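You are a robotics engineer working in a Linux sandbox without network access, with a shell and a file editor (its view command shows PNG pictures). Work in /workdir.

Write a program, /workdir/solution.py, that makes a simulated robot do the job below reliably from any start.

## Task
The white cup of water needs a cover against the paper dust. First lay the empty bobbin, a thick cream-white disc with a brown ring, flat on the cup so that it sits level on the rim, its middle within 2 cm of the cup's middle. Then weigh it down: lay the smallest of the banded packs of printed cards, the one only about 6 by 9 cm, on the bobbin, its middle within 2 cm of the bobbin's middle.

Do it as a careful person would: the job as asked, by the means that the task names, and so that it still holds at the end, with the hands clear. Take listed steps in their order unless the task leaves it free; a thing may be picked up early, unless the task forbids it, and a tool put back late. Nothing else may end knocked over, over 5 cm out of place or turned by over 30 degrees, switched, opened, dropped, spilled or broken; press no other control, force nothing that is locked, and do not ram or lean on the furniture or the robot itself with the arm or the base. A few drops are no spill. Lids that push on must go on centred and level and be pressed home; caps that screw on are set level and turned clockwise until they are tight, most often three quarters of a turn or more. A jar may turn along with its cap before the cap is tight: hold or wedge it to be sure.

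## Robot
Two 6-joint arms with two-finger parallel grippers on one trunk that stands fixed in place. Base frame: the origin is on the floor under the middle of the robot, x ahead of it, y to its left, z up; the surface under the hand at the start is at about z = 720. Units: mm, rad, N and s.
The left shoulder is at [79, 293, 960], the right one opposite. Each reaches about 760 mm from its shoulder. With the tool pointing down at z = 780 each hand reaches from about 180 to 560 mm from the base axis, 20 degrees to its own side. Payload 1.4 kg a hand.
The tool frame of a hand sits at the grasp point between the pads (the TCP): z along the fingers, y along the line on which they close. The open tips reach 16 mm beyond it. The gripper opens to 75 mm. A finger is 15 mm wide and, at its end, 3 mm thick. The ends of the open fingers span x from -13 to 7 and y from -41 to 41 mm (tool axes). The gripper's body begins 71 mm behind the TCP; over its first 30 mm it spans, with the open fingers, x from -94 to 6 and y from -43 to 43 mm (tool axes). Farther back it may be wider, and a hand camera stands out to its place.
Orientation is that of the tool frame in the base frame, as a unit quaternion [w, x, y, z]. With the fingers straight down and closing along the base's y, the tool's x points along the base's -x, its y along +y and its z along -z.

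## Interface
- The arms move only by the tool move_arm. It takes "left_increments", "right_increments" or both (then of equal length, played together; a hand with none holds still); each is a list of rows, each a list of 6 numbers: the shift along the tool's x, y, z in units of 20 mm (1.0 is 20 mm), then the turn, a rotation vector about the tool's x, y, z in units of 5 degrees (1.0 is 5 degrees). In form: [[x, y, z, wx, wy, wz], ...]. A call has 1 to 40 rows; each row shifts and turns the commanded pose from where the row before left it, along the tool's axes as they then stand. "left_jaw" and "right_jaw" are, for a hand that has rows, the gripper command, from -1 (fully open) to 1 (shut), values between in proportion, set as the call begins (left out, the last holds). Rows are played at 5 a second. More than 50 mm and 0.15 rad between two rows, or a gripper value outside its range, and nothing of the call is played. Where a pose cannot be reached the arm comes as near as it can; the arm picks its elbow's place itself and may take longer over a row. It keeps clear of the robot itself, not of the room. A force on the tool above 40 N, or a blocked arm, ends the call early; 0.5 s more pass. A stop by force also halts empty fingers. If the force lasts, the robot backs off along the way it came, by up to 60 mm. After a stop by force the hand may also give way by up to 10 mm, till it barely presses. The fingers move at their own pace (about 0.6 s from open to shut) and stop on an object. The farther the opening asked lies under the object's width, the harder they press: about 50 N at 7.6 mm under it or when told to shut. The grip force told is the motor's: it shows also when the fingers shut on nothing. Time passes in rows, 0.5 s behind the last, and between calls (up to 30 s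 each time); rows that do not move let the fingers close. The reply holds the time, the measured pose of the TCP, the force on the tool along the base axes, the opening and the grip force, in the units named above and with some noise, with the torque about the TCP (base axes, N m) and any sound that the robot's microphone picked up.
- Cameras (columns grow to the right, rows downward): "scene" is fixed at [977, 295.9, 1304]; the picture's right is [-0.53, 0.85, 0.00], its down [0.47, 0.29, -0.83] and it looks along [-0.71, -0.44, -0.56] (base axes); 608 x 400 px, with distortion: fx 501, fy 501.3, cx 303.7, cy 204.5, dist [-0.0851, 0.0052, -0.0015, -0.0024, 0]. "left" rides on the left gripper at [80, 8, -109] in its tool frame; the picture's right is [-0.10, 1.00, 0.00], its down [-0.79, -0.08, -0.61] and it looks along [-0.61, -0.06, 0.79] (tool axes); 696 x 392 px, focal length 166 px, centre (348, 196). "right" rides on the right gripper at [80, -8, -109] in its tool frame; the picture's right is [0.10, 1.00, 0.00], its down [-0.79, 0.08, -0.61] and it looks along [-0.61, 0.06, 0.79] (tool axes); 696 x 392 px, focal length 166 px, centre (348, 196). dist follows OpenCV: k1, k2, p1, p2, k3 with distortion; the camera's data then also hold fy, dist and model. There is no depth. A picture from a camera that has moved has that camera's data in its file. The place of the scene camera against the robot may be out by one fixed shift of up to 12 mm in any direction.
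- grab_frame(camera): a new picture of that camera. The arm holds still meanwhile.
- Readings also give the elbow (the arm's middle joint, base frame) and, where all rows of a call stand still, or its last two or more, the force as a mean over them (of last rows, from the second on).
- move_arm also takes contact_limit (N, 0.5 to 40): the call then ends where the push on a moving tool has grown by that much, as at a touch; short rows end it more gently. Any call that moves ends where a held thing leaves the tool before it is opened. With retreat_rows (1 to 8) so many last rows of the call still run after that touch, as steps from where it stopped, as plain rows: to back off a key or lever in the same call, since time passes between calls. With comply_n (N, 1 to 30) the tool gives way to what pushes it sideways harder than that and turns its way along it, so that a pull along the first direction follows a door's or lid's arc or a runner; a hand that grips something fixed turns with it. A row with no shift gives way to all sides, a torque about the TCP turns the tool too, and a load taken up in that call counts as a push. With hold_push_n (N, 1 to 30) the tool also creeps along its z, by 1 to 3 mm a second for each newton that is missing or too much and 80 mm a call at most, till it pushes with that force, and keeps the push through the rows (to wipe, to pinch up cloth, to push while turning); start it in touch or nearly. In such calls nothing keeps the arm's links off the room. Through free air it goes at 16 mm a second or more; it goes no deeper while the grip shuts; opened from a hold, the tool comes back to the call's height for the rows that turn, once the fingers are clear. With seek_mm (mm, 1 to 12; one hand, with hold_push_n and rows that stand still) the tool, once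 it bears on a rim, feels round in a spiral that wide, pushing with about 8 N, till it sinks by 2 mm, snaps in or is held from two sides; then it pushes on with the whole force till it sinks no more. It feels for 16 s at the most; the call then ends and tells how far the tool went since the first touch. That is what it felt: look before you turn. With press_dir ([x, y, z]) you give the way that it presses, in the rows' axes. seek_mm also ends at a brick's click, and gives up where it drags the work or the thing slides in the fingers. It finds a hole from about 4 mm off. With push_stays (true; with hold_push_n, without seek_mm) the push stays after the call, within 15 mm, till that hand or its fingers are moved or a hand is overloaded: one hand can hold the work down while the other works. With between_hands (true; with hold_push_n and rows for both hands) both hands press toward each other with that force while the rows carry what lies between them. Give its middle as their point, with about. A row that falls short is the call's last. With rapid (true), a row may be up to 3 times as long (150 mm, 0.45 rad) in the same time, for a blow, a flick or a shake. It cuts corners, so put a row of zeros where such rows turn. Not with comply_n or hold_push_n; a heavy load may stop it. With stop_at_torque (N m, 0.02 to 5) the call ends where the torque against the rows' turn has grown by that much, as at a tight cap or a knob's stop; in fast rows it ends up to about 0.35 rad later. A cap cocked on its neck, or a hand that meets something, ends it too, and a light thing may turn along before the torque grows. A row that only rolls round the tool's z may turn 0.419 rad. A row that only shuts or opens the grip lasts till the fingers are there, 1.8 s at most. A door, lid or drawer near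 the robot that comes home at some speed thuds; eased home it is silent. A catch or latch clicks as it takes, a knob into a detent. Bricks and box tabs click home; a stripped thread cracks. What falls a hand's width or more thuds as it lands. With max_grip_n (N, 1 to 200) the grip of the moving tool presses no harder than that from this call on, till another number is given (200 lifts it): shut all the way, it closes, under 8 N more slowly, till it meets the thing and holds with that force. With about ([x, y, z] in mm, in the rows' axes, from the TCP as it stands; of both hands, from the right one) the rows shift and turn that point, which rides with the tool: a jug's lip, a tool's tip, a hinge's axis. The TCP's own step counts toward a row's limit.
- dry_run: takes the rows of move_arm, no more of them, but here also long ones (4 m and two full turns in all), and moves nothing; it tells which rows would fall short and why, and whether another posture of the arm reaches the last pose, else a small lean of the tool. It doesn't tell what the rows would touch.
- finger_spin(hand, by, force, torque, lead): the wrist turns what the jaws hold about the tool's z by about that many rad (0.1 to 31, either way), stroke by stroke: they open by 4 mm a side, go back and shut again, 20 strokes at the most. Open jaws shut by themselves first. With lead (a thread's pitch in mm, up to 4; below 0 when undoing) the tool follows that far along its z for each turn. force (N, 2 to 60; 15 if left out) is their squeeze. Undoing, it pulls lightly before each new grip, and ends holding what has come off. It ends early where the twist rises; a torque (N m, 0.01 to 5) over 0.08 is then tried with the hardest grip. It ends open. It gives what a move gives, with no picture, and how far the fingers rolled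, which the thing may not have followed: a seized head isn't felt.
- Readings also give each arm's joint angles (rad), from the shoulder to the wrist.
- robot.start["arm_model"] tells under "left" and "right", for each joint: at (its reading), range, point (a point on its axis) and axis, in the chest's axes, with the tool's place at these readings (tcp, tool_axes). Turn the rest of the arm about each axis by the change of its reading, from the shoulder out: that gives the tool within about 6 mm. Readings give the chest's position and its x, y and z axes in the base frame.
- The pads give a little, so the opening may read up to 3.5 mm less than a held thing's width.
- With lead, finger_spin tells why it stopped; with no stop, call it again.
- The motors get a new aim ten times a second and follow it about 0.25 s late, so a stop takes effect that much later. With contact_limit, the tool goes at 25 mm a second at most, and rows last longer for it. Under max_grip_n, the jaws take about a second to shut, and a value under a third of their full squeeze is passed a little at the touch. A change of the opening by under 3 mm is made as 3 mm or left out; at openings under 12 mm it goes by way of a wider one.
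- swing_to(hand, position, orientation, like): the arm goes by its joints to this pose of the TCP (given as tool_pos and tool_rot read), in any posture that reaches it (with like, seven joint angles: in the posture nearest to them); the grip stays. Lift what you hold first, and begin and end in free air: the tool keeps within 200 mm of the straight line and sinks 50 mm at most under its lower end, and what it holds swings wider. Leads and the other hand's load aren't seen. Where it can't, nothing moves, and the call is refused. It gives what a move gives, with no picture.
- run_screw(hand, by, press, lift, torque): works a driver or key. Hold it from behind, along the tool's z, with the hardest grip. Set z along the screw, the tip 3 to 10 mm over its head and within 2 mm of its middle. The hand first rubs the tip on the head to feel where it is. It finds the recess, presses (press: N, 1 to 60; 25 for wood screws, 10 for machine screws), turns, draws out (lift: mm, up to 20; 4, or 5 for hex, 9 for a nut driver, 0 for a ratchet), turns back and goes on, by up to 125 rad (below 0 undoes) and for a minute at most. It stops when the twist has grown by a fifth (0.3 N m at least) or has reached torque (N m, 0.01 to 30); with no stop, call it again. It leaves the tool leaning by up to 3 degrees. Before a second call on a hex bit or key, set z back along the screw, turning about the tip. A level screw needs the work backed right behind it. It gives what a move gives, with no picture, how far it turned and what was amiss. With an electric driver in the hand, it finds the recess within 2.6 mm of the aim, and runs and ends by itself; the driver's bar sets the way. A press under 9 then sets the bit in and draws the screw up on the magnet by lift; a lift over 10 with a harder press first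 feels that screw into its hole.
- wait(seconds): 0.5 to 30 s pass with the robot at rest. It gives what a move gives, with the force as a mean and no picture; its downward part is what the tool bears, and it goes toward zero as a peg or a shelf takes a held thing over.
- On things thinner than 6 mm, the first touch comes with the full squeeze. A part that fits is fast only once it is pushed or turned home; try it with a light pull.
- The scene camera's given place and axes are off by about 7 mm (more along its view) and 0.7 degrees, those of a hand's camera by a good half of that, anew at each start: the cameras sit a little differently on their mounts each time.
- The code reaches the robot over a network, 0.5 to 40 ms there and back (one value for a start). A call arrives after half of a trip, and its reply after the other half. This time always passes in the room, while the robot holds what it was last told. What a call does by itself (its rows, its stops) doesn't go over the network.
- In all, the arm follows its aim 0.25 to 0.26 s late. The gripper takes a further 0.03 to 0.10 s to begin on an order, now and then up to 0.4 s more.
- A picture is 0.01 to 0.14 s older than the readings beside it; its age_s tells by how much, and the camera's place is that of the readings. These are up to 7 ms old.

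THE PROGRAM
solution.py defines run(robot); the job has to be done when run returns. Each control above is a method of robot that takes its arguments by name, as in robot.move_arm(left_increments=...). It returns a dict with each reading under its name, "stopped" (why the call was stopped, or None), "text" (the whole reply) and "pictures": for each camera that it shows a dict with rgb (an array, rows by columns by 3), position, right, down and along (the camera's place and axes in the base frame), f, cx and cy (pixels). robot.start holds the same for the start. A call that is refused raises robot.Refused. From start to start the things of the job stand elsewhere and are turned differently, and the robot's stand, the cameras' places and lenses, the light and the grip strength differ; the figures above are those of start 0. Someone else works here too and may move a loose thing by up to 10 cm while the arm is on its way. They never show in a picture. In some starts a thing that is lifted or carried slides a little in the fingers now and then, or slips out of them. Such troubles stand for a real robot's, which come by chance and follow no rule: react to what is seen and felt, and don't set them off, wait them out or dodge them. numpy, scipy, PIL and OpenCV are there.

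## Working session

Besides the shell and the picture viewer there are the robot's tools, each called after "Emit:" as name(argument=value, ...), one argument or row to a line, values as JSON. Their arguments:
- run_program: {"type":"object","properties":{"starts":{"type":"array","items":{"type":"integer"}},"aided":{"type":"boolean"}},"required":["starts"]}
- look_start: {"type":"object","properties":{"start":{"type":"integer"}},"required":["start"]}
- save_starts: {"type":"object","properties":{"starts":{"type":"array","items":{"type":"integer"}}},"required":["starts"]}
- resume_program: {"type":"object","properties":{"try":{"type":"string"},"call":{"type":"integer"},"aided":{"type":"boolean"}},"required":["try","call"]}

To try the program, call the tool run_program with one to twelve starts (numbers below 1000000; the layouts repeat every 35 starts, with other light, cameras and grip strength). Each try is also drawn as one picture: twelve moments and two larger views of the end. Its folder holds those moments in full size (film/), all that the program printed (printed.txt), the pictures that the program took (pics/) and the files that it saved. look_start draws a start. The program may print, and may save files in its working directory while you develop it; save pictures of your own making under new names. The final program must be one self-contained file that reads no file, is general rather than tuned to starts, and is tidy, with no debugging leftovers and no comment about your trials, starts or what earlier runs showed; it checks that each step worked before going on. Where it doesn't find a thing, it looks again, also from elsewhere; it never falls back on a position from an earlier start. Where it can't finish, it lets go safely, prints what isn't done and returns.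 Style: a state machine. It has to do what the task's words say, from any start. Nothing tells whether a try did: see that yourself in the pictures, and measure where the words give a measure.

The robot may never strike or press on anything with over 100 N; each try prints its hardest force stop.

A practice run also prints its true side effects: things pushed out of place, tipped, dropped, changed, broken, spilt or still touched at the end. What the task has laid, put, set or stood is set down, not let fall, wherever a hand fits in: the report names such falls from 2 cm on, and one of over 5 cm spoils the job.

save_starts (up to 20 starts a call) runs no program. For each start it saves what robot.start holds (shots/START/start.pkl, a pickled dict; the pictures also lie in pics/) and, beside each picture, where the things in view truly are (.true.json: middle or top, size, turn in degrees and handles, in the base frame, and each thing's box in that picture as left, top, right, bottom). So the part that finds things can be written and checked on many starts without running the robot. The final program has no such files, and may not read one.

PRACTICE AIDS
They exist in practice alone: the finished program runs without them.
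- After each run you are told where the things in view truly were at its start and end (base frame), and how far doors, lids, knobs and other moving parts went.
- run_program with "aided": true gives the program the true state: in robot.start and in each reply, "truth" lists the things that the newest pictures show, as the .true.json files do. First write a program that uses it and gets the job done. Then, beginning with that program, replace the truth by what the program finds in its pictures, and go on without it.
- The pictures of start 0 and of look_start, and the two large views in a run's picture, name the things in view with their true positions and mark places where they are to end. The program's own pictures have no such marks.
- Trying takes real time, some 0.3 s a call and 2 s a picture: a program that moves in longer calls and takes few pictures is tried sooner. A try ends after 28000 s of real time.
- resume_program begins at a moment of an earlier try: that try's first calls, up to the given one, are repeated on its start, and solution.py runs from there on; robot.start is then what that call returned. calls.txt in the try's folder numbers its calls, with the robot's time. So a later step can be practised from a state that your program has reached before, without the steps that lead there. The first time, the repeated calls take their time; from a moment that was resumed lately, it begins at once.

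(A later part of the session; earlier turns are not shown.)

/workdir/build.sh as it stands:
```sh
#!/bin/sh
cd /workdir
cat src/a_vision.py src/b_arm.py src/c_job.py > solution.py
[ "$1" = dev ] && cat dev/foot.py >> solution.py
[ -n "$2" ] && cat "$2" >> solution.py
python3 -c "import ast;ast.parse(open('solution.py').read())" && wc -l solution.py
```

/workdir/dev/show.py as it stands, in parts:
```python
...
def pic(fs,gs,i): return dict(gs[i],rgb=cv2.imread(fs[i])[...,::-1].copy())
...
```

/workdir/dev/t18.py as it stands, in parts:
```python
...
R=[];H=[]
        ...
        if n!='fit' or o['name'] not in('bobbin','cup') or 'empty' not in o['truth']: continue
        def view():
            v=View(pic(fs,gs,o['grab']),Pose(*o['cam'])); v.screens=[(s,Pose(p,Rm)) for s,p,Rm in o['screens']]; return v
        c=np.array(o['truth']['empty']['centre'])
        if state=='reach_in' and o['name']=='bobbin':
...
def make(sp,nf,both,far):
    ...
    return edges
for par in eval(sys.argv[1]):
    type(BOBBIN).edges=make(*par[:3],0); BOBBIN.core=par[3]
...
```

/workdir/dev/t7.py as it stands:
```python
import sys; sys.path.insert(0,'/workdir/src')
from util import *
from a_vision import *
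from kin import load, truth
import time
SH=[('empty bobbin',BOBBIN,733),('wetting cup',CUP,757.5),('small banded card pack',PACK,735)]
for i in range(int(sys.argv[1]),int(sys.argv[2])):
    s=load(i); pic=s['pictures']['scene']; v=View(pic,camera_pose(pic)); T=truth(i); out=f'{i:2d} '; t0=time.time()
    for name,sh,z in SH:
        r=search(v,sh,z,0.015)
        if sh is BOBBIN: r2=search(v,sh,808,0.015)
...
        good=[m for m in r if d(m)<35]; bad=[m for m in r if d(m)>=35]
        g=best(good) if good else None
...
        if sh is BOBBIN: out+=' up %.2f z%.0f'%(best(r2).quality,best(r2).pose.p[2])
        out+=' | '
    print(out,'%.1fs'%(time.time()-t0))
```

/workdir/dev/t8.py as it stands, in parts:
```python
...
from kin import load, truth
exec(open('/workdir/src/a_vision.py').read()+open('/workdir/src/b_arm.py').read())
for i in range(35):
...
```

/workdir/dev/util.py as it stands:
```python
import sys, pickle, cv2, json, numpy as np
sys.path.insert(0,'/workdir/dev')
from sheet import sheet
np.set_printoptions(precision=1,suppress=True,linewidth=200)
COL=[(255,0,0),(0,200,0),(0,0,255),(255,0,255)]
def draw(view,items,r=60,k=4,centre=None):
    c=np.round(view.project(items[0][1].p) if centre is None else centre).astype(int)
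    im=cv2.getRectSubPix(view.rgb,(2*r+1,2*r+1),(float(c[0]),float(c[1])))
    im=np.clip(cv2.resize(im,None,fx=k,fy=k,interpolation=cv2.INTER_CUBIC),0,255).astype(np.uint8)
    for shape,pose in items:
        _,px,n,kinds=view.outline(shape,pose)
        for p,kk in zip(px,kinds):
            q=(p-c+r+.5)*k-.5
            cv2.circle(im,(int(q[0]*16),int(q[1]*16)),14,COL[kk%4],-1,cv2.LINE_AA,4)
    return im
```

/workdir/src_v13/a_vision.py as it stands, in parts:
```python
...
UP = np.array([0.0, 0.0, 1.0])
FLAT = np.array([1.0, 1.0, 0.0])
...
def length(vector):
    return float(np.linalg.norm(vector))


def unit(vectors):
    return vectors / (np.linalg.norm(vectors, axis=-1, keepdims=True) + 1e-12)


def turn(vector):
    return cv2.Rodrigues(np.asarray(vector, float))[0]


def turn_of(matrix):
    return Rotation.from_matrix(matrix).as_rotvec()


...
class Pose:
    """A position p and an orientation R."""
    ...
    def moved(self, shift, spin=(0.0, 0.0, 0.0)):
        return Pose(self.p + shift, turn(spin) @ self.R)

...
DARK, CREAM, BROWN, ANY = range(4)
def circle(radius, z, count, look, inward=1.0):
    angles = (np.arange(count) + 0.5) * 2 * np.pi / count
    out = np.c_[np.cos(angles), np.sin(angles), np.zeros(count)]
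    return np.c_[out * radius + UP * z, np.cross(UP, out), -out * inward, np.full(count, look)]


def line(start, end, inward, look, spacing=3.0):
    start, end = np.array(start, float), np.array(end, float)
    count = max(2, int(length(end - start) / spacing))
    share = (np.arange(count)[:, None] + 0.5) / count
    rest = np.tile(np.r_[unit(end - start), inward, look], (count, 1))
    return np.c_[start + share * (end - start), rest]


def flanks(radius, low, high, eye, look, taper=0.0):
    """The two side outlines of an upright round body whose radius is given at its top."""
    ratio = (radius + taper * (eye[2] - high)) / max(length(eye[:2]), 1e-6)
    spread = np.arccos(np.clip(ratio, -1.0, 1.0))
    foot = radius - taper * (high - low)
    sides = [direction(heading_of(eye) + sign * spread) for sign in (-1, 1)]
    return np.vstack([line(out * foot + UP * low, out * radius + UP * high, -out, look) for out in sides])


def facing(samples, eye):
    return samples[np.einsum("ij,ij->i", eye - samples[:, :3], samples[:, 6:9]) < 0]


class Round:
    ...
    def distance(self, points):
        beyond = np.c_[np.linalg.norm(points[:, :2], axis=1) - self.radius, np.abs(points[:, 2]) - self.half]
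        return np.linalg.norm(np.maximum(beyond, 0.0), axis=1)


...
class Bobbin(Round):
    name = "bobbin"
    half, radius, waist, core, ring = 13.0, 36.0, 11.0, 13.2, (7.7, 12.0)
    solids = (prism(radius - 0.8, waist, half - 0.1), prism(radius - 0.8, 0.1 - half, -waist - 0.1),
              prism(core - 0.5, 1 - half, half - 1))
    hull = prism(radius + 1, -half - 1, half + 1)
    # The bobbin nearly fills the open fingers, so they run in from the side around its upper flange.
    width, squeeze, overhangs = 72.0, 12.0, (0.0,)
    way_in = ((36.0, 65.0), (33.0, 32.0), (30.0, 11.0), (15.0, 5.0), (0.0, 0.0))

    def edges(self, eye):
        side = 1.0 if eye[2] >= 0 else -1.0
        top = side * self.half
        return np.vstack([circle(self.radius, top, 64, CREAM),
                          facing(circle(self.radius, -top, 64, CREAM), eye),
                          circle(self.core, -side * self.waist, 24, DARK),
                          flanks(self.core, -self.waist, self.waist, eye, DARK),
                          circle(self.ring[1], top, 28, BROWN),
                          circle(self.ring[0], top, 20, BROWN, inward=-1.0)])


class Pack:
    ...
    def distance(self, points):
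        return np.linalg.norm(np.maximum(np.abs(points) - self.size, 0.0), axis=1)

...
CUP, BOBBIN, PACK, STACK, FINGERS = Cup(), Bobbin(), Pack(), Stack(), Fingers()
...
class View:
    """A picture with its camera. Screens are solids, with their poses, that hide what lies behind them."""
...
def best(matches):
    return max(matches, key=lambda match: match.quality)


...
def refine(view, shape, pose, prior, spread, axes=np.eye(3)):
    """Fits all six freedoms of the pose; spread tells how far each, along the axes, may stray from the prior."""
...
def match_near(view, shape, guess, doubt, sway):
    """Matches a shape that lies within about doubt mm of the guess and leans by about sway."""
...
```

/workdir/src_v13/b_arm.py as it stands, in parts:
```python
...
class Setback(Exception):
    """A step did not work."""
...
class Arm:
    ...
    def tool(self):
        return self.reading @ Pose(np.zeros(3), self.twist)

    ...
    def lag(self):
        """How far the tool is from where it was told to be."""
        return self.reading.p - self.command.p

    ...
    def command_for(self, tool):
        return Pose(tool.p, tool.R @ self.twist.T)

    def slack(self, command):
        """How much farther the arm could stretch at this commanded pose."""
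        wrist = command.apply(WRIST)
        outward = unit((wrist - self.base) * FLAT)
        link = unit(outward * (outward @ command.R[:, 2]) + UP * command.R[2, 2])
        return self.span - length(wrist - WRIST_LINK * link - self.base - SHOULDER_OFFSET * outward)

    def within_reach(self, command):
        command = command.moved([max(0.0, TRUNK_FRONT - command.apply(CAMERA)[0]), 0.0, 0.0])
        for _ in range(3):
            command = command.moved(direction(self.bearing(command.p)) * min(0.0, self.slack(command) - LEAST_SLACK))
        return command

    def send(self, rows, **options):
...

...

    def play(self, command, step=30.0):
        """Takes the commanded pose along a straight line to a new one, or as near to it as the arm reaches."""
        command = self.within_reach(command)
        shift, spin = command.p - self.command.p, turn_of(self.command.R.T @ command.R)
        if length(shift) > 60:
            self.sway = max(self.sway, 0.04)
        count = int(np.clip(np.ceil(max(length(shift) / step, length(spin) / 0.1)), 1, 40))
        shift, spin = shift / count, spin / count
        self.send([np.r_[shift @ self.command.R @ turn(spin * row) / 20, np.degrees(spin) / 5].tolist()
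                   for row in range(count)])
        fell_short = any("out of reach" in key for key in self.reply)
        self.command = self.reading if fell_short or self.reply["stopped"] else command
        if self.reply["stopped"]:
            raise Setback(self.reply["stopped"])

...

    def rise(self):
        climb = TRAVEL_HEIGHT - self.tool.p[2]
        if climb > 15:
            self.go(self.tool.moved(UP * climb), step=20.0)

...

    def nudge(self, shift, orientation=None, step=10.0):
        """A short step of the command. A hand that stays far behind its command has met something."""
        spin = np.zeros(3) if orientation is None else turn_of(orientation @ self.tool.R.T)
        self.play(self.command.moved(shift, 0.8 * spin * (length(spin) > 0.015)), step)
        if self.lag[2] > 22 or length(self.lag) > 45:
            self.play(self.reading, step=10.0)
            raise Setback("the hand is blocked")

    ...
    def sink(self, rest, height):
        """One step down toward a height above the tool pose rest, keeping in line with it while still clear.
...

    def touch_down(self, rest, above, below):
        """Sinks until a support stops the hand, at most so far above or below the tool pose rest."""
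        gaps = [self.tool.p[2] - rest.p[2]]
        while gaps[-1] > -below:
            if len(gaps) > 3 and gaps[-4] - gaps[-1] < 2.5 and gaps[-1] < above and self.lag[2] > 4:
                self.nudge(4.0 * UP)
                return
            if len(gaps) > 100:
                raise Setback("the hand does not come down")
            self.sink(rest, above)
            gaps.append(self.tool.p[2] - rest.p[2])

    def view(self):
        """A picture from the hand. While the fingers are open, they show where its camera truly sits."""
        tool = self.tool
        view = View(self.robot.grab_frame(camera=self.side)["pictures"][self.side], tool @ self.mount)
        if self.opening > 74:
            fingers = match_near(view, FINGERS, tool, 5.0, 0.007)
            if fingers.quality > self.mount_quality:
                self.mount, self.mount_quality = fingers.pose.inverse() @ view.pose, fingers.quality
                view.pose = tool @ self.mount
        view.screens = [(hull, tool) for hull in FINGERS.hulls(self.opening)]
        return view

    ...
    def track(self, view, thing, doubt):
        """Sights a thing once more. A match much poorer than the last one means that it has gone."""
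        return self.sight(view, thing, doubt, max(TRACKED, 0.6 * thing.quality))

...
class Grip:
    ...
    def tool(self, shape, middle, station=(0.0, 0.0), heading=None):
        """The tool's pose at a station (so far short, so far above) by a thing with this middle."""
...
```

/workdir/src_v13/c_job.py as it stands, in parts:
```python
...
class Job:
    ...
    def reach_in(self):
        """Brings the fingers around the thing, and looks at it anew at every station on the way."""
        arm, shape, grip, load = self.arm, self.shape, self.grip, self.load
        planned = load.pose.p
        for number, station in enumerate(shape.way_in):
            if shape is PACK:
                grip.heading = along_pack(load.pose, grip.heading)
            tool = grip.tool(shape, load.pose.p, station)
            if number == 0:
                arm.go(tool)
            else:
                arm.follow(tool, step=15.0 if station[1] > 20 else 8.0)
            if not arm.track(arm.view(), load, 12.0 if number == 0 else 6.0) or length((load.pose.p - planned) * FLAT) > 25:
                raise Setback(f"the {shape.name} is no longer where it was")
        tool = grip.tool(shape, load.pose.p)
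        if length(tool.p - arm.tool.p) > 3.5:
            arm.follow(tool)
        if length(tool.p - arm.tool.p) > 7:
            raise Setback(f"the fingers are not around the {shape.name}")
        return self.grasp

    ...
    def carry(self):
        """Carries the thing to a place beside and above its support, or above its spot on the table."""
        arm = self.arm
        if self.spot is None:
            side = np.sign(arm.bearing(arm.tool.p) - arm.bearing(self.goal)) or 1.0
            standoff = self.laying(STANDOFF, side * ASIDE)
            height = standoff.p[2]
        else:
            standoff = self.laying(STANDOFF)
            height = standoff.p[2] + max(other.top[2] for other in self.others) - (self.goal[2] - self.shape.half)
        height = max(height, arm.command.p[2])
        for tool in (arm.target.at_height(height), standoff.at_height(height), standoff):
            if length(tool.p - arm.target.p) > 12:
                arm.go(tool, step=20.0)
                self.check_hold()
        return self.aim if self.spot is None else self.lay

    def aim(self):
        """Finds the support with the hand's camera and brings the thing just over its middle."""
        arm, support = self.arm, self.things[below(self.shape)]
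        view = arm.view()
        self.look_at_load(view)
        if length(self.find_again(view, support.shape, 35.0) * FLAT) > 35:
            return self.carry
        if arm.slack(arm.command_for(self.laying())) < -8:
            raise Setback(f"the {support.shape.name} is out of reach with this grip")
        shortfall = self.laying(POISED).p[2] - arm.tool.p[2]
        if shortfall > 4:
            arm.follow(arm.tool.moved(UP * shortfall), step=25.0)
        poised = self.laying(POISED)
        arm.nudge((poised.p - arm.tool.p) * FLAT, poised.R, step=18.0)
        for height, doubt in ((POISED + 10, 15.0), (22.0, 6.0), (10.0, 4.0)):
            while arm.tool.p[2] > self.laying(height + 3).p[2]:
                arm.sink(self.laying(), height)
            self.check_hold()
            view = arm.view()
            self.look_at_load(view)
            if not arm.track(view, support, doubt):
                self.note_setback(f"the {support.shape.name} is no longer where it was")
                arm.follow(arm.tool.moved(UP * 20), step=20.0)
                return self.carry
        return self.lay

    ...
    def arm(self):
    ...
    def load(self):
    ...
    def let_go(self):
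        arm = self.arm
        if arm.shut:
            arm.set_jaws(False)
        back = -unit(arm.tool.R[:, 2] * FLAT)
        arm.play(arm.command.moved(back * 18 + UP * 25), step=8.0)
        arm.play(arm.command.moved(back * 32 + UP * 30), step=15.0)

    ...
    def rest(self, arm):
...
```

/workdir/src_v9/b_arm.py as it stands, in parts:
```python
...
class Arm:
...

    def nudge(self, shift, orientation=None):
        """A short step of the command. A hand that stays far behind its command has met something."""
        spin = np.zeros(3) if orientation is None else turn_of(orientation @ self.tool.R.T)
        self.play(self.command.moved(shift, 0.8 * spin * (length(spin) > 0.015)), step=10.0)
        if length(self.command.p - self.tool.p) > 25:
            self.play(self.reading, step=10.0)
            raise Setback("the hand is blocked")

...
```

```bash
cd /workdir; python3 - <<'E'
import re
p='src/b_arm.py'; s=open(p).read()
old=s[s.index('    def play(self, command, step=30.0):'):s.index('    def rise(self):')]
new='''    def play(self, command):
        """Takes the commanded pose along a straight line to a new one, or as near to it as the arm reaches.

        The move eases in and out, so that the soft joints don't swing past its end.
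        """
        command = self.within_reach(command)
        shift, spin = command.p - self.command.p, turn_of(self.command.R.T @ command.R)
        if length(shift) > 60:
            self.sway = max(self.sway, 0.04)
        way = max(length(shift), 250 * length(spin), abs(self.bend(command) - self.bend(self.command)))
        phases = np.linspace(0.0, 2 * np.pi, int(np.clip(np.ceil(2 * np.sqrt(way)), 1, 40)) + 1)
        shares = (phases - np.sin(phases)) / (2 * np.pi)
        self.send([(share * np.r_[shift @ self.command.R @ turn(spin * done) / 20, np.degrees(spin) / 5]).tolist()
                   for done, share in zip(shares, np.diff(shares))])
        fell_short = any("out of reach" in key for key in self.reply)
        self.command = self.reading if fell_short or self.reply["stopped"] else command
        if self.reply["stopped"]:
            raise Setback(self.reply["stopped"])

    def go(self, tool):
        self.play(self.command_for(tool))

'''
s=s.replace(old,new)
s=s.replace('''    def within_reach(self, command):''','''    def bend(self, command):
        """How far the elbow stands out to the side. Near full stretch it moves much farther than the hand."""
        return np.sqrt(max(self.slack(command), 0.0) * self.span / 2)

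    def within_reach(self, command):''')
s=s.replace("self.go(self.tool.moved(UP * climb), step=20.0)","self.go(self.tool.moved(UP * climb))")
s=s.replace("def nudge(self, shift, orientation=None, step=10.0):","def nudge(self, shift, orientation=None):")
s=s.replace("0.8 * spin * (length(spin) > 0.015)), step)","0.8 * spin * (length(spin) > 0.015)))")
s=s.replace("self.play(self.reading, step=10.0)","self.play(self.reading)")
old=s[s.index('    def touch_down('):s.index('    def view(self):')]
new='''    def touch_down(self, rest, above, below):
        """Sinks until a support stops the hand, at most so far above or below the tool pose rest.

        A hand that stalls well above rest must also be held up over its command to count as stopped.
        """
        gaps = [self.tool.p[2] - rest.p[2]]
        while gaps[-1] > -below:
            stalled = len(gaps) > 3 and gaps[-4] - gaps[-1] < 2.5
            if stalled and gaps[-1] < above and self.lag[2] > 4:
                self.nudge(4.0 * UP)
                return
            if stalled and gaps[-1] < 2.5 and below < 2.5:
                return
            if len(gaps) > 100:
                raise Setback("the hand does not come down")
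            self.sink(rest, above)
            gaps.append(self.tool.p[2] - rest.p[2])

'''
s=s.replace(old,new)
open(p,'w').write(s)
p='src/c_job.py'; s=open(p).read()
s=s.replace("arm.go(tool, step=20.0)","arm.go(tool)")
s=s.replace("poised.R, step=18.0)","poised.R)")
s=s.replace("back * 18 + UP * 25), step=8.0)","back * 18 + UP * 25))")
s=s.replace("back * 32 + UP * 30), step=15.0)","back * 32 + UP * 30))")
s=s.replace('''            if not arm.track(arm.view(), load, 12.0 if number == 0 else 6.0) or length((load.pose.p - planned) * FLAT) > 25:
''','''            seen = arm.track(arm.view(), load, 12.0 if number == 0 else 6.0)
            if not seen or length((load.pose.p - planned) * FLAT) > 25:
''')
open(p,'w').write(s)
E
grep -n "step" src/b_arm.py src/c_job.py
cd dev; python3 - <<'E'
s=open('t18.py').read()
s=s.replace('''        def view():
            v=View(pic(fs,gs,o['grab']),Pose(*o['cam'])); v.screens=[(s,Pose(p,Rm)) for s,p,Rm in o['screens']]; return v
''','''        def view(fs=fs,gs=gs,o=o):
            def mk():
                v=View(pic(fs,gs,o['grab']),Pose(*o['cam'])); v.screens=[(s,Pose(p,Rm)) for s,p,Rm in o['screens']]; return v
            return mk
''')
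i=s.index('for par in eval')
s=s[:i]+'''pars=eval(sys.argv[1]); outs=[collections.defaultdict(list) for _ in pars]
def use(par): type(BOBBIN).edges=make(*par[:3],0); BOBBIN.core=par[3]
for d,g,mk,ref,sway,el in R:
    v=mk()
    for par,out in zip(pars,outs):
        use(par); m=match_near(v,BOBBIN,ref,6.0,sway); e=m.pose.p-ref.p; u=unit((ref.p-v.pose.p)*FLAT)
        out['reach low' if el<30 else 'reach high'].append((e@u,e[2],m.quality))
for d,g,mk,true,u,el in H:
    v=mk(); ax=np.c_[u,np.cross(UP,u),UP]
    for par,out in zip(pars,outs):
        use(par); m=best([refine(v,BOBBIN,true.moved(u*s),true.moved(u*s),[3,.7,3,.01,.06,.01],ax) for s in(-10,-5,0,5,10)]); e=m.pose.p-true.p
        out['held low' if el<30 else 'held high'].append((e@u,e[2],m.quality))
for par,out in zip(pars,outs):
    print(par)
    for k in sorted(out):
        a=np.array(out[k]); print('   ',k,len(a),'along %.1f sd %.1f'%(a[:,0].mean(),a[:,0].std()),'n>6:',(abs(a[:,0])>6).sum(),'z %.1f'%a[:,1].mean(),'q min %.2f med %.2f'%(a[:,2].min(),np.median(a[:,2])))
'''
open('t18.py','w').write(s)
E
time timeout 550 python3 t18.py "[(3,64,0,13.2),(1,64,0,13.2),(1,64,1,13.2),(1,32,1,13.2),(0.7,32,0,13.2)]"
```

```text
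src/b_arm.py:20:    """A step did not work."""
src/b_arm.py:156:        """A short step of the command. A hand that stays far behind its command has met something."""
src/b_arm.py:163:    def follow(self, goal, step=8.0):
src/b_arm.py:164:        """Leads the tool to a pose near by, making up after each step for what friction held back."""
src/b_arm.py:166:        legs = max(1, int(np.ceil(length(goal.p - start) / step)))
src/b_arm.py:174:        """One step down toward a height above the tool pose rest, keeping in line with it while still clear.
src/c_job.py:77:        """Finds what the next step needs, and decides which thing to move."""
src/c_job.py:139:                arm.follow(tool, step=15.0 if station[1] > 20 else 8.0)
src/c_job.py:164:        arm.follow(arm.tool.moved(UP * 25), step=13.0)
src/c_job.py:199:            arm.follow(arm.tool.moved(UP * shortfall), step=25.0)
src/c_job.py:210:                arm.follow(arm.tool.moved(UP * 20), step=20.0)
src/c_job.py:261:            arm.follow(arm.tool.moved(UP * 20), step=10.0)
src/c_job.py:371:        """Notes the good matches, and what must lie beneath them. Tells whether the next step has all it needs."""
71 91
(3, 64, 0, 13.2)
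    held high 71 along 0.2 sd 1.1 n>6: 0 z -0.2 q min 0.45 med 0.62
    held low 20 along 3.0 sd 6.5 n>6: 8 z 0.5 q min 0.33 med 0.48
    reach high 39 along -0.1 sd 0.7 n>6: 0 z 0.7 q min 0.47 med 0.63
    reach low 32 along 1.8 sd 4.2 n>6: 6 z -0.1 q min 0.41 med 0.56
(1, 64, 0, 13.2)
    held high 71 along 0.0 sd 1.0 n>6: 0 z -0.2 q min 0.47 med 0.61
    held low 20 along -1.0 sd 7.3 n>6: 12 z 0.3 q min 0.37 med 0.45
    reach high 39 along -0.2 sd 0.7 n>6: 0 z 0.7 q min 0.48 med 0.61
    reach low 32 along -0.3 sd 4.3 n>6: 5 z 0.3 q min 0.43 med 0.56
(1, 64, 1, 13.2)
    held high 71 along 0.0 sd 1.0 n>6: 0 z -0.2 q min 0.47 med 0.61
    held low 20 along -1.5 sd 7.0 n>6: 12 z 0.5 q min 0.38 med 0.43
    reach high 39 along -0.2 sd 0.7 n>6: 0 z 0.7 q min 0.48 med 0.61
    reach low 32 along -0.1 sd 4.4 n>6: 5 z 0.3 q min 0.43 med 0.56
(1, 32, 1, 13.2)
    held high 71 along 0.0 sd 1.0 n>6: 0 z -0.2 q min 0.47 med 0.61
    held low 20 along -5.5 sd 4.6 n>6: 11 z 0.5 q min 0.40 med 0.45
    reach high 39 along -0.3 sd 0.8 n>6: 0 z 0.8 q min 0.48 med 0.61
    reach low 32 along -3.1 sd 3.1 n>6: 9 z 0.9 q min 0.41 med 0.56
(0.7, 32, 0, 13.2)
    held high 71 along -0.1 sd 1.0 n>6: 0 z -0.2 q min 0.48 med 0.60
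    held low 20 along -6.9 sd 4.5 n>6: 15 z 0.0 q min 0.40 med 0.50
    reach high 39 along -0.5 sd 1.1 n>6: 0 z 0.8 q min 0.50 med 0.60
    reach low 32 along -5.6 sd 2.3 n>6: 17 z 1.3 q min 0.43 med 0.59
real	0m57.683s
user	0m57.252s
sys	0m0.393s
```

```bash
cd /workdir/dev; time timeout 550 python3 t18.py "[(1,32,0,13.6),(1,32,0,14.0),(0.7,32,0,14.0),(1,32,1,14.0),(1,48,0,14.0),(1,64,0,14.0),(1,32,0,14.4)]"
```

```text
71 91
(1, 32, 0, 13.6)
    held high 71 along 0.4 sd 0.9 n>6: 0 z -0.3 q min 0.49 med 0.63
    held low 20 along -3.2 sd 3.4 n>6: 5 z 0.1 q min 0.40 med 0.49
    reach high 39 along -0.1 sd 0.7 n>6: 0 z 0.7 q min 0.51 med 0.63
    reach low 32 along -0.9 sd 2.7 n>6: 1 z 0.6 q min 0.46 med 0.60
(1, 32, 0, 14.0)
    held high 71 along 1.3 sd 1.2 n>6: 0 z -0.5 q min 0.52 med 0.65
    held low 20 along -0.4 sd 2.4 n>6: 0 z 0.4 q min 0.44 med 0.53
    reach high 39 along 0.3 sd 0.9 n>6: 0 z 0.6 q min 0.50 med 0.63
    reach low 32 along 1.4 sd 1.7 n>6: 1 z 0.4 q min 0.48 med 0.60
(0.7, 32, 0, 14.0)
    held high 71 along 1.3 sd 1.1 n>6: 0 z -0.5 q min 0.52 med 0.64
    held low 20 along -0.3 sd 2.3 n>6: 0 z 0.7 q min 0.47 med 0.57
    reach high 39 along 0.4 sd 0.9 n>6: 0 z 0.6 q min 0.51 med 0.63
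    reach low 32 along 1.5 sd 1.7 n>6: 1 z 0.4 q min 0.50 med 0.63
(1, 32, 1, 14.0)
    held high 71 along 1.3 sd 1.2 n>6: 0 z -0.5 q min 0.52 med 0.65
    held low 20 along 0.0 sd 2.3 n>6: 0 z 1.0 q min 0.40 med 0.51
    reach high 39 along 0.3 sd 0.9 n>6: 0 z 0.6 q min 0.50 med 0.63
    reach low 32 along 1.4 sd 1.7 n>6: 1 z 0.4 q min 0.48 med 0.59
(1, 48, 0, 14.0)
    held high 71 along 1.3 sd 1.2 n>6: 0 z -0.5 q min 0.52 med 0.65
    held low 20 along 0.4 sd 3.7 n>6: 2 z 0.3 q min 0.42 med 0.52
    reach high 39 along 0.3 sd 0.9 n>6: 0 z 0.6 q min 0.50 med 0.63
    reach low 32 along 1.5 sd 2.4 n>6: 2 z 0.3 q min 0.47 med 0.61
(1, 64, 0, 14.0)
    held high 71 along 1.3 sd 1.2 n>6: 0 z -0.5 q min 0.52 med 0.65
    held low 20 along 2.8 sd 5.3 n>6: 6 z 0.6 q min 0.41 med 0.50
    reach high 39 along 0.3 sd 0.9 n>6: 0 z 0.6 q min 0.50 med 0.63
    reach low 32 along 1.9 sd 3.1 n>6: 4 z -0.0 q min 0.46 med 0.61
(1, 32, 0, 14.4)
    held high 71 along 2.4 sd 1.8 n>6: 3 z -0.8 q min 0.52 med 0.64
    held low 20 along 4.3 sd 2.6 n>6: 3 z 0.9 q min 0.46 med 0.57
    reach high 39 along 0.8 sd 1.5 n>6: 0 z 0.5 q min 0.46 med 0.59
    reach low 32 along 4.2 sd 2.7 n>6: 8 z -0.3 q min 0.45 med 0.59
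real	1m11.574s
user	1m11.330s
sys	0m0.424s
```

```bash
cd /workdir; python3 - <<'E'
p='src/a_vision.py'; s=open(p).read()
s=s.replace("def flanks(radius, low, high, eye, look, taper=0.0):","def flanks(radius, low, high, eye, look, taper=0.0, spacing=3.0):")
s=s.replace("    return np.vstack([line(out * foot + UP * low, out * radius + UP * high, -out, look) for out in sides])",
"    return np.vstack([line(out * foot + UP * low, out * radius + UP * high, -out, look, spacing) for out in sides])")
s=s.replace("13.0, 36.0, 11.0, 13.2, (7.7, 12.0)","13.0, 36.0, 11.0, 13.9, (7.7, 12.0)")
s=s.replace('''        return np.vstack([circle(self.radius, top, 64, CREAM),
                          facing(circle(self.radius, -top, 64, CREAM), eye),
                          circle(self.core, -side * self.waist, 24, DARK),
                          flanks(self.core, -self.waist, self.waist, eye, DARK),
''','''        # Seen edge on, the flanges tell little, and it is the width of the core that gives the distance.
        count = 32 if abs(eye[2]) < self.half + 0.15 * length(eye) else 64
        return np.vstack([circle(self.radius, top, count, CREAM),
                          facing(circle(self.radius, -top, count, CREAM), eye),
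                          circle(self.core, -side * self.waist, 24, DARK),
                          flanks(self.core, -self.waist, self.waist, eye, DARK, spacing=0.7),
''')
open(p,'w').write(s)
E
./build.sh dev; cd dev; time timeout 500 python3 t7.py 0 35 | tail -15
```

```text
1312 solution.py
20 0.86 [11.5 -6.1] dz  3     bad 0.41 up 0.27 z805 | 0.79 [ 8.8 -8.6] dz -9     bad 0.25 | 0.75 [ 12.8 -11.1] dz-11   bad 0.00 |  2.8s
21 0.87 [17.2 -6.9] dz  4     bad 0.41 up 0.26 z804 | 0.81 [15.7 -7.8] dz -5     bad 0.25 | 0.75 [15.6 -8.6] dz -5     bad 0.35 |  3.0s
22 0.87 [-0.1 13.4] dz  1     bad 0.37 up 0.22 z810 | 0.75 [-1.3 14.1] dz -6     bad 0.24 | 0.74 [-0.4 12.2] dz -5     bad 0.00 |  2.7s
23 0.84 [17.8 13.8] dz  2     bad 0.43 up 0.28 z804 | 0.82 [13.9 15.5] dz -7     bad 0.29 | 0.84 [13.9 12.5] dz -9     bad 0.38 |  3.0s
24 0.89 [ -4.  -11.6] dz  8   bad 0.24 up 0.31 z804 | 0.79 [ -2.  -11.6] dz -5   bad 0.32 | 0.79 [-1.4 -8.3] dz  6     bad 0.36 |  3.4s
25 0.82 [-1.7 18.2] dz -4     bad 0.21 up 0.24 z808 | 0.71 [-3.9 15.4] dz -2     bad 0.27 | 0.81 [-4.9 14.5] dz -5     bad 0.00 |  2.5s
26 0.85 [-1.2 -0.2] dz  4     bad 0.23 up 0.22 z803 | 0.74 [-0.1 -0.4] dz -3     bad 0.25 | 0.82 [-1.   0.2] dz  1     bad 0.00 |  2.9s
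27 0.72 [-18.3 -16.8] dz  3   bad 0.23 up 0.59 z806 | 0.71 [-16.  -16.4] dz -3   bad 0.28 | 0.73 [-14.5 -13.8] dz  7   bad 0.25 |  2.4s
28 0.75 [-0.9 -9.3] dz -2     bad 0.39 up 0.25 z804 | 0.66 [ -2.3 -10.1] dz -5   bad 0.34 | 0.79 [-2.4 -9.7] dz -2     bad 0.00 |  2.5s
29 0.82 [-0.6 -9.4] dz -1     bad 0.32 up 0.24 z812 | 0.73 [-0.6 -7.7] dz-13     bad 0.32 | 0.74 [-2.6 -9.7] dz -4     bad 0.31 |  3.0s
30 0.80 [ 2.8 -9.1] dz  4     bad 0.20 up 0.22 z807 | 0.67 [ 3.4 -9.5] dz -2     bad 0.26 | 0.73 [ 2.6 -8.4] dz  0     bad 0.23 |  3.0s
31 0.75 [-27.1  10.8] dz  8   bad 0.37 up 0.63 z803 | 0.63 [-21.   12.3] dz -4   bad 0.27 | 0.71 [-23.5  14.6] dz 11   bad 0.00 |  2.6s
32 0.81 [-7.8 -2.7] dz  2     bad 0.25 up 0.32 z805 | 0.71 [-7.8 -3.5] dz -3     bad 0.28 | 0.77 [-5.  -4.9] dz -2     bad 0.00 |  3.2s
33 0.75 [-7.4  0.1] dz -1     bad 0.38 up 0.42 z805 | 0.66 [-9.6 -0.6] dz -4     bad 0.25 | 0.72 [-7.4 -2. ] dz -8     bad 0.32 |  2.2s
34 0.76 [11.3  2.9] dz  3     bad 0.25 up 0.43 z803 | 0.65 [10.4  3.9] dz -4     bad 0.26 | 0.65 [11.3  3.3] dz  8     bad 0.00 |  2.5s
real	1m39.672s
user	1m39.548s
sys	0m0.236s
```

Emit:
run_program(
  starts=[15,13,5,30,8,25,7,10,17,27,28,31],
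  aided=true,
)

```text
start 15: the program ran to its end; ended at 234 s after 102 calls; force stops 0; side effects: none; picture: runs/015_start15/film.png
truly, at the start (base frame, mm): empty bobbin middle [483.0, -149.0, 733.0], turned -103.0 degrees; wetting cup middle [733.0, -125.0, 758.0], turned 98.0 degrees; small banded card pack middle [568.0, 55.0, 735.0], turned -138.0 degrees; banded card pack middle [614.0, 218.0, 825.0], turned -142.0 degrees; banded card pack middle [613.0, 218.0, 795.0], turned -141.0 degrees; banded card pack middle [612.0, 222.0, 765.0], turned -140.0 degrees; banded card pack middle [611.0, 217.0, 735.0], turned -139.0 degrees
truly, at the end (base frame, mm): empty bobbin middle [737.0, -124.0, 808.0], turned -114.0 degrees; wetting cup middle [733.0, -125.0, 758.0], turned 98.0 degrees; small banded card pack middle [739.0, -123.0, 836.0], turned -166.0 degrees; banded card pack middle [614.0, 218.0, 825.0], turned -142.0 degrees; small upright carton middle [630.0, 680.0, 820.0], turned -110.0 degrees; banded card pack middle [613.0, 218.0, 795.0], turned -141.0 degrees; banded card pack middle [612.0, 222.0, 765.0], turned -140.0 degrees
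Done.

start 13: the program ran to its end; ended at 236 s after 108 calls; force stops 0; side effects: none; picture: runs/015_start13/film.png
truly, at the start (base frame, mm): empty bobbin middle [448.0, -85.0, 733.0], turned 48.0 degrees; wetting cup middle [695.0, -79.0, 758.0], turned -101.0 degrees; small banded card pack middle [541.0, 161.0, 735.0], turned -138.0 degrees; banded card pack middle [551.0, 321.0, 825.0], turned -142.0 degrees; banded card pack middle [550.0, 321.0, 795.0], turned -141.0 degrees; banded card pack middle [549.0, 325.0, 765.0], turned -140.0 degrees; banded card pack middle [548.0, 320.0, 735.0], turned -139.0 degrees
truly, at the end (base frame, mm): empty bobbin middle [703.0, -74.0, 808.0], turned 31.0 degrees; wetting cup middle [695.0, -79.0, 758.0], turned -101.0 degrees; small banded card pack middle [704.0, -74.0, 836.0], turned -164.0 degrees; banded card pack middle [551.0, 321.0, 825.0], turned -142.0 degrees; banded card pack middle [550.0, 321.0, 795.0], turned -141.0 degrees; banded card pack middle [549.0, 325.0, 765.0], turned -140.0 degrees; banded card pack middle [548.0, 320.0, 735.0], turned -139.0 degrees; small upright carton middle [630.0, 680.0, 820.0], turned -110.0 degrees
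Done.

start 5: the program ran to its end; ended at 222 s after 103 calls; force stops 0; side effects: none; picture: runs/015_start5/film.png
truly, at the start (base frame, mm): empty bobbin middle [471.0, -72.0, 733.0], turned 99.0 degrees; wetting cup middle [715.0, -75.0, 758.0], turned -172.0 degrees; small banded card pack middle [589.0, 108.0, 735.0], turned -138.0 degrees; banded card pack middle [501.0, 280.0, 825.0], turned -142.0 degrees; banded card pack middle [500.0, 280.0, 795.0], turned -141.0 degrees; banded card pack middle [499.0, 284.0, 765.0], turned -140.0 degrees; banded card pack middle [498.0, 279.0, 735.0], turned -139.0 degrees
truly, at the end (base frame, mm): empty bobbin middle [718.0, -73.0, 808.0], turned 89.0 degrees; wetting cup middle [715.0, -75.0, 758.0], turned -172.0 degrees; small banded card pack middle [720.0, -72.0, 836.0], turned -162.0 degrees; banded card pack middle [501.0, 280.0, 825.0], turned -142.0 degrees; banded card pack middle [500.0, 280.0, 795.0], turned -141.0 degrees; banded card pack middle [499.0, 284.0, 765.0], turned -140.0 degrees; banded card pack middle [498.0, 279.0, 735.0], turned -139.0 degrees; small upright carton middle [580.0, 680.0, 820.0], turned -110.0 degrees
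Done.

start 30: the program ran to its end; ended at 269 s after 120 calls; force stops 0; side effects: none; picture: runs/015_start30/film.png
truly, at the start (base frame, mm): empty bobbin middle [509.0, -138.0, 733.0], turned -59.0 degrees; wetting cup middle [678.0, -147.0, 758.0], turned 48.0 degrees; small banded card pack middle [649.0, 98.0, 735.0], turned -138.0 degrees; banded card pack middle [604.0, 268.0, 825.0], turned -142.0 degrees; banded card pack middle [603.0, 268.0, 795.0], turned -141.0 degrees
truly, at the end (base frame, mm): empty bobbin middle [678.0, -146.0, 808.0], turned -80.0 degrees; wetting cup middle [677.0, -147.0, 758.0], turned 47.0 degrees; small banded card pack middle [680.0, -146.0, 836.0], turned -166.0 degrees; banded card pack middle [604.0, 268.0, 825.0], turned -142.0 degrees; banded card pack middle [603.0, 268.0, 795.0], turned -141.0 degrees; banded card pack middle [602.0, 272.0, 765.0], turned -140.0 degrees; banded card pack middle [601.0, 267.0, 735.0], turned -139.0 degrees
Setback: the bobbin is no longer where it was.
Done.

start 8: the program ran to its end; ended at 233 s after 107 calls; force stops 0; side effects: none; picture: runs/015_start8/film.png
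truly, at the start (base frame, mm): empty bobbin middle [436.0, -76.0, 733.0], turned -37.0 degrees; wetting cup middle [652.0, -215.0, 758.0], turned -132.0 degrees; small banded card pack middle [586.0, 59.0, 735.0], turned -138.0 degrees; banded card pack middle [546.0, 218.0, 825.0], turned -142.0 degrees; banded card pack middle [545.0, 218.0, 795.0], turned -141.0 degrees; banded card pack middle [544.0, 222.0, 765.0], turned -140.0 degrees; banded card pack middle [543.0, 217.0, 735.0], turned -139.0 degrees
truly, at the end (base frame, mm): empty bobbin middle [652.0, -215.0, 808.0], turned -68.0 degrees; wetting cup middle [652.0, -215.0, 758.0], turned -132.0 degrees; small banded card pack middle [653.0, -215.0, 836.0], turned -173.0 degrees; banded card pack middle [546.0, 218.0, 825.0], turned -142.0 degrees; banded card pack middle [545.0, 218.0, 795.0], turned -141.0 degrees; small upright carton middle [580.0, 680.0, 820.0], turned -110.0 degrees; banded card pack middle [544.0, 222.0, 765.0], turned -140.0 degrees; banded card pack middle [543.0, 217.0, 735.0], turned -139.0 degrees
Done.

start 25: the program ran to its end; ended at 278 s after 118 calls; force stops 0; side effects: none; picture: runs/015_start25/film.png
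truly, at the start (base frame, mm): empty bobbin middle [362.0, -249.0, 733.0], turned -151.0 degrees; wetting cup middle [438.0, -98.0, 758.0], turned 92.0 degrees; small banded card pack middle [396.0, 20.0, 735.0], turned -138.0 degrees; banded card pack middle [410.0, 168.0, 825.0], turned -142.0 degrees; banded card pack middle [409.0, 168.0, 795.0], turned -141.0 degrees; banded card pack middle [408.0, 172.0, 765.0], turned -140.0 degrees; banded card pack middle [407.0, 167.0, 735.0], turned -139.0 degrees
truly, at the end (base frame, mm): empty bobbin middle [446.0, -99.0, 808.0], turned -128.0 degrees; wetting cup middle [438.0, -98.0, 758.0], turned 92.0 degrees; small banded card pack middle [445.0, -99.0, 836.0], turned -157.0 degrees; banded card pack middle [410.0, 168.0, 825.0], turned -142.0 degrees; banded card pack middle [409.0, 168.0, 795.0], turned -141.0 degrees; banded card pack middle [408.0, 172.0, 765.0], turned -140.0 degrees; banded card pack middle [407.0, 167.0, 735.0], turned -139.0 degrees
Setback: the bobbin is no longer where it was.
Done.

start 7: the program ran to its end; ended at 261 s after 116 calls; force stops 0; side effects: none; picture: runs/015_start7/film.png
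truly, at the start (base frame, mm): empty bobbin middle [390.0, 24.0, 733.0], turned -90.0 degrees; wetting cup middle [560.0, 54.0, 758.0], turned -90.0 degrees; small banded card pack middle [481.0, 184.0, 735.0], turned -138.0 degrees; banded card pack middle [451.0, 352.0, 825.0], turned -142.0 degrees; banded card pack middle [450.0, 352.0, 795.0], turned -141.0 degrees; banded card pack middle [449.0, 356.0, 765.0], turned -140.0 degrees; banded card pack middle [448.0, 351.0, 735.0], turned -139.0 degrees
truly, at the end (base frame, mm): empty bobbin middle [563.0, 51.0, 808.0], turned -73.0 degrees; wetting cup middle [560.0, 54.0, 758.0], turned -89.0 degrees; small banded card pack middle [560.0, 52.0, 836.0], turned 150.0 degrees; banded card pack middle [451.0, 352.0, 825.0], turned -142.0 degrees; banded card pack middle [450.0, 352.0, 795.0], turned -141.0 degrees; banded card pack middle [449.0, 356.0, 765.0], turned -140.0 degrees; banded card pack middle [448.0, 351.0, 735.0], turned -139.0 degrees; small upright carton middle [530.0, 630.0, 820.0], turned -110.0 degrees
Setback: the bobbin is no longer where it was.
Done.

start 10: the program ran to its end; ended at 232 s after 107 calls; force stops 0; side effects: none; picture: runs/015_start10/film.png
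truly, at the start (base frame, mm): empty bobbin middle [306.0, -110.0, 733.0], turned -90.0 degrees; wetting cup middle [419.0, -80.0, 758.0], turned 14.0 degrees; small banded card pack middle [367.0, 54.0, 735.0], turned -138.0 degrees; banded card pack middle [367.0, 218.0, 825.0], turned -142.0 degrees; banded card pack middle [366.0, 218.0, 795.0], turned -141.0 degrees; banded card pack middle [365.0, 222.0, 765.0], turned -140.0 degrees; banded card pack middle [364.0, 217.0, 735.0], turned -139.0 degrees
truly, at the end (base frame, mm): empty bobbin middle [424.0, -80.0, 808.0], turned -77.0 degrees; wetting cup middle [419.0, -80.0, 758.0], turned 14.0 degrees; small banded card pack middle [428.0, -77.0, 836.0], turned -153.0 degrees; banded card pack middle [367.0, 218.0, 825.0], turned -142.0 degrees; banded card pack middle [366.0, 218.0, 795.0], turned -141.0 degrees; banded card pack middle [365.0, 222.0, 765.0], turned -140.0 degrees; banded card pack middle [364.0, 217.0, 735.0], turned -139.0 degrees
Done.

start 17: the program ran to its end; ended at 209 s after 97 calls; force stops 0; side effects: none; picture: runs/015_start17/film.png
truly, at the start (base frame, mm): empty bobbin middle [408.0, 5.0, 733.0], turned 41.0 degrees; wetting cup middle [610.0, 146.0, 758.0], turned -90.0 degrees; small banded card pack middle [479.0, 276.0, 735.0], turned -138.0 degrees; banded card pack middle [501.0, 444.0, 825.0], turned -142.0 degrees; banded card pack middle [500.0, 444.0, 795.0], turned -141.0 degrees; banded card pack middle [499.0, 448.0, 765.0], turned -140.0 degrees; banded card pack middle [498.0, 443.0, 735.0], turned -139.0 degrees
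truly, at the end (base frame, mm): empty bobbin middle [613.0, 145.0, 808.0], turned 67.0 degrees; wetting cup middle [610.0, 146.0, 758.0], turned -90.0 degrees; small banded card pack middle [607.0, 146.0, 836.0], turned 163.0 degrees; banded card pack middle [501.0, 444.0, 825.0], turned -142.0 degrees; banded card pack middle [500.0, 444.0, 795.0], turned -141.0 degrees; banded card pack middle [499.0, 448.0, 765.0], turned -140.0 degrees; banded card pack middle [498.0, 443.0, 735.0], turned -139.0 degrees; small upright carton middle [580.0, 730.0, 820.0], turned -110.0 degrees
Done.

start 27: the program ran to its end; ended at 438 s after 200 calls; force stops 0; side effects: none; picture: runs/015_start27/film.png
truly, at the start (base frame, mm): empty bobbin middle [440.0, 130.0, 733.0], turned -90.0 degrees; wetting cup middle [610.0, 160.0, 758.0], turned -90.0 degrees; small banded card pack middle [547.0, 300.0, 735.0], turned -138.0 degrees; banded card pack middle [501.0, 458.0, 825.0], turned -142.0 degrees; banded card pack middle [500.0, 458.0, 795.0], turned -141.0 degrees; banded card pack middle [499.0, 462.0, 765.0], turned -140.0 degrees; banded card pack middle [498.0, 457.0, 735.0], turned -139.0 degrees
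truly, at the end (base frame, mm): empty bobbin middle [612.0, 159.0, 808.0], turned -59.0 degrees; wetting cup middle [610.0, 160.0, 758.0], turned -90.0 degrees; small banded card pack middle [606.0, 160.0, 836.0], turned 167.0 degrees; banded card pack middle [501.0, 458.0, 825.0], turned -142.0 degrees; banded card pack middle [500.0, 458.0, 795.0], turned -141.0 degrees; banded card pack middle [499.0, 462.0, 765.0], turned -140.0 degrees; banded card pack middle [498.0, 457.0, 735.0], turned -139.0 degrees; small upright carton middle [580.0, 730.0, 820.0], turned -110.0 degrees
Setback: the bobbin is no longer where it was.
Setback: stopped in row 8 (left hand): the held thing left the tool; the commanded pose is now the measured one.
Setback: stopped in row 6 (left hand): the held thing left the tool; the commanded pose is now the measured one.
Setback: stopped in row 12 (left hand): the held thing left the tool; the commanded pose is now the measured one.
Done.

start 28: the program ran to its end; ended at 233 s after 107 calls; force stops 0; side effects: none; picture: runs/015_start28/film.png
truly, at the start (base frame, mm): empty bobbin middle [296.0, -110.0, 733.0], turned -90.0 degrees; wetting cup middle [415.0, -103.0, 758.0], turned -33.0 degrees; small banded card pack middle [364.0, 62.0, 735.0], turned -138.0 degrees; banded card pack middle [357.0, 218.0, 825.0], turned -142.0 degrees; banded card pack middle [356.0, 218.0, 795.0], turned -141.0 degrees; banded card pack middle [355.0, 222.0, 765.0], turned -140.0 degrees; banded card pack middle [354.0, 217.0, 735.0], turned -139.0 degrees
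truly, at the end (base frame, mm): empty bobbin middle [423.0, -101.0, 808.0], turned -63.0 degrees; wetting cup middle [415.0, -103.0, 758.0], turned -33.0 degrees; small banded card pack middle [426.0, -98.0, 836.0], turned -150.0 degrees; banded card pack middle [357.0, 218.0, 825.0], turned -142.0 degrees; banded card pack middle [356.0, 218.0, 795.0], turned -141.0 degrees; banded card pack middle [355.0, 222.0, 765.0], turned -140.0 degrees; banded card pack middle [354.0, 217.0, 735.0], turned -139.0 degrees
Done.

start 31: the program ran to its end; ended at 245 s after 112 calls; force stops 0; side effects: none; picture: runs/015_start31/film.png
truly, at the start (base frame, mm): empty bobbin middle [347.0, -45.0, 733.0], turned -98.0 degrees; wetting cup middle [560.0, 86.0, 758.0], turned -90.0 degrees; small banded card pack middle [448.0, 213.0, 735.0], turned -138.0 degrees; banded card pack middle [451.0, 384.0, 825.0], turned -142.0 degrees; banded card pack middle [450.0, 384.0, 795.0], turned -141.0 degrees; banded card pack middle [449.0, 388.0, 765.0], turned -140.0 degrees; banded card pack middle [448.0, 383.0, 735.0], turned -139.0 degrees
truly, at the end (base frame, mm): empty bobbin middle [562.0, 84.0, 808.0], turned -70.0 degrees; wetting cup middle [560.0, 86.0, 758.0], turned -90.0 degrees; small banded card pack middle [562.0, 85.0, 836.0], turned -146.0 degrees; banded card pack middle [451.0, 384.0, 825.0], turned -142.0 degrees; banded card pack middle [450.0, 384.0, 795.0], turned -141.0 degrees; banded card pack middle [449.0, 388.0, 765.0], turned -140.0 degrees; banded card pack middle [448.0, 383.0, 735.0], turned -139.0 degrees; small upright carton middle [530.0, 680.0, 820.0], turned -110.0 degrees
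Done.
```

```bash
cd /workdir/dev; cat t7.py; sed 's#/workdir/src#/workdir/src_v13#' t7.py > t7old.py; grep -n "src" util.py t7old.py; timeout 280 python3 t7old.py 24 35 | cut -c1-60
```

```text
import sys; sys.path.insert(0,'/workdir/src')
from util import *
from a_vision import *
from kin import load, truth
import time
SH=[('empty bobbin',BOBBIN,733),('wetting cup',CUP,757.5),('small banded card pack',PACK,735)]
for i in range(int(sys.argv[1]),int(sys.argv[2])):
    s=load(i); pic=s['pictures']['scene']; v=View(pic,camera_pose(pic)); T=truth(i); out=f'{i:2d} '; t0=time.time()
    for name,sh,z in SH:
        r=search(v,sh,z,0.015)
        if sh is BOBBIN: r2=search(v,sh,808,0.015)
        d=lambda m: np.linalg.norm(v.slid_to(m.pose,z).p-T[name]['centre'])
        good=[m for m in r if d(m)<35]; bad=[m for m in r if d(m)>=35]
        g=best(good) if good else None
        out+=(f'{g.quality:.2f} {(v.slid_to(g.pose,z).p-T[name]["centre"])[:2]} dz{g.pose.p[2]-z:3.0f}' if g else 'MISS').ljust(26)+f' bad {max([m.quality for m in bad]+[0]):.2f}'
        if sh is BOBBIN: out+=' up %.2f z%.0f'%(best(r2).quality,best(r2).pose.p[2])
        out+=' | '
    print(out,'%.1fs'%(time.time()-t0))
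t7old.py:1:import sys; sys.path.insert(0,'/workdir/src_v13')
24 0.89 [ -4.  -11.6] dz  8   bad 0.24 up 0.31 z804 | 0.79 [
25 0.81 [-1.7 18.2] dz -4     bad 0.21 up 0.24 z809 | 0.71 [
26 0.85 [-1.2 -0.2] dz  4     bad 0.24 up 0.22 z803 | 0.74 [
27 0.72 [-18.3 -16.8] dz  3   bad 0.23 up 0.56 z806 | 0.71 [
28 0.75 [-0.9 -9.3] dz -2     bad 0.39 up 0.25 z804 | 0.66 [
29 0.83 [-0.6 -9.4] dz -1     bad 0.32 up 0.23 z812 | 0.73 [
30 0.81 [ 2.8 -9.1] dz  4     bad 0.20 up 0.22 z806 | 0.67 [
31 0.75 [-27.1  10.8] dz  8   bad 0.37 up 0.63 z803 | 0.63 [
32 0.81 [-7.8 -2.7] dz  2     bad 0.25 up 0.32 z805 | 0.71 [
33 0.75 [-7.4  0.1] dz -2     bad 0.39 up 0.44 z805 | 0.66 [
34 0.76 [11.3  2.9] dz  3     bad 0.25 up 0.43 z802 | 0.65 [
```

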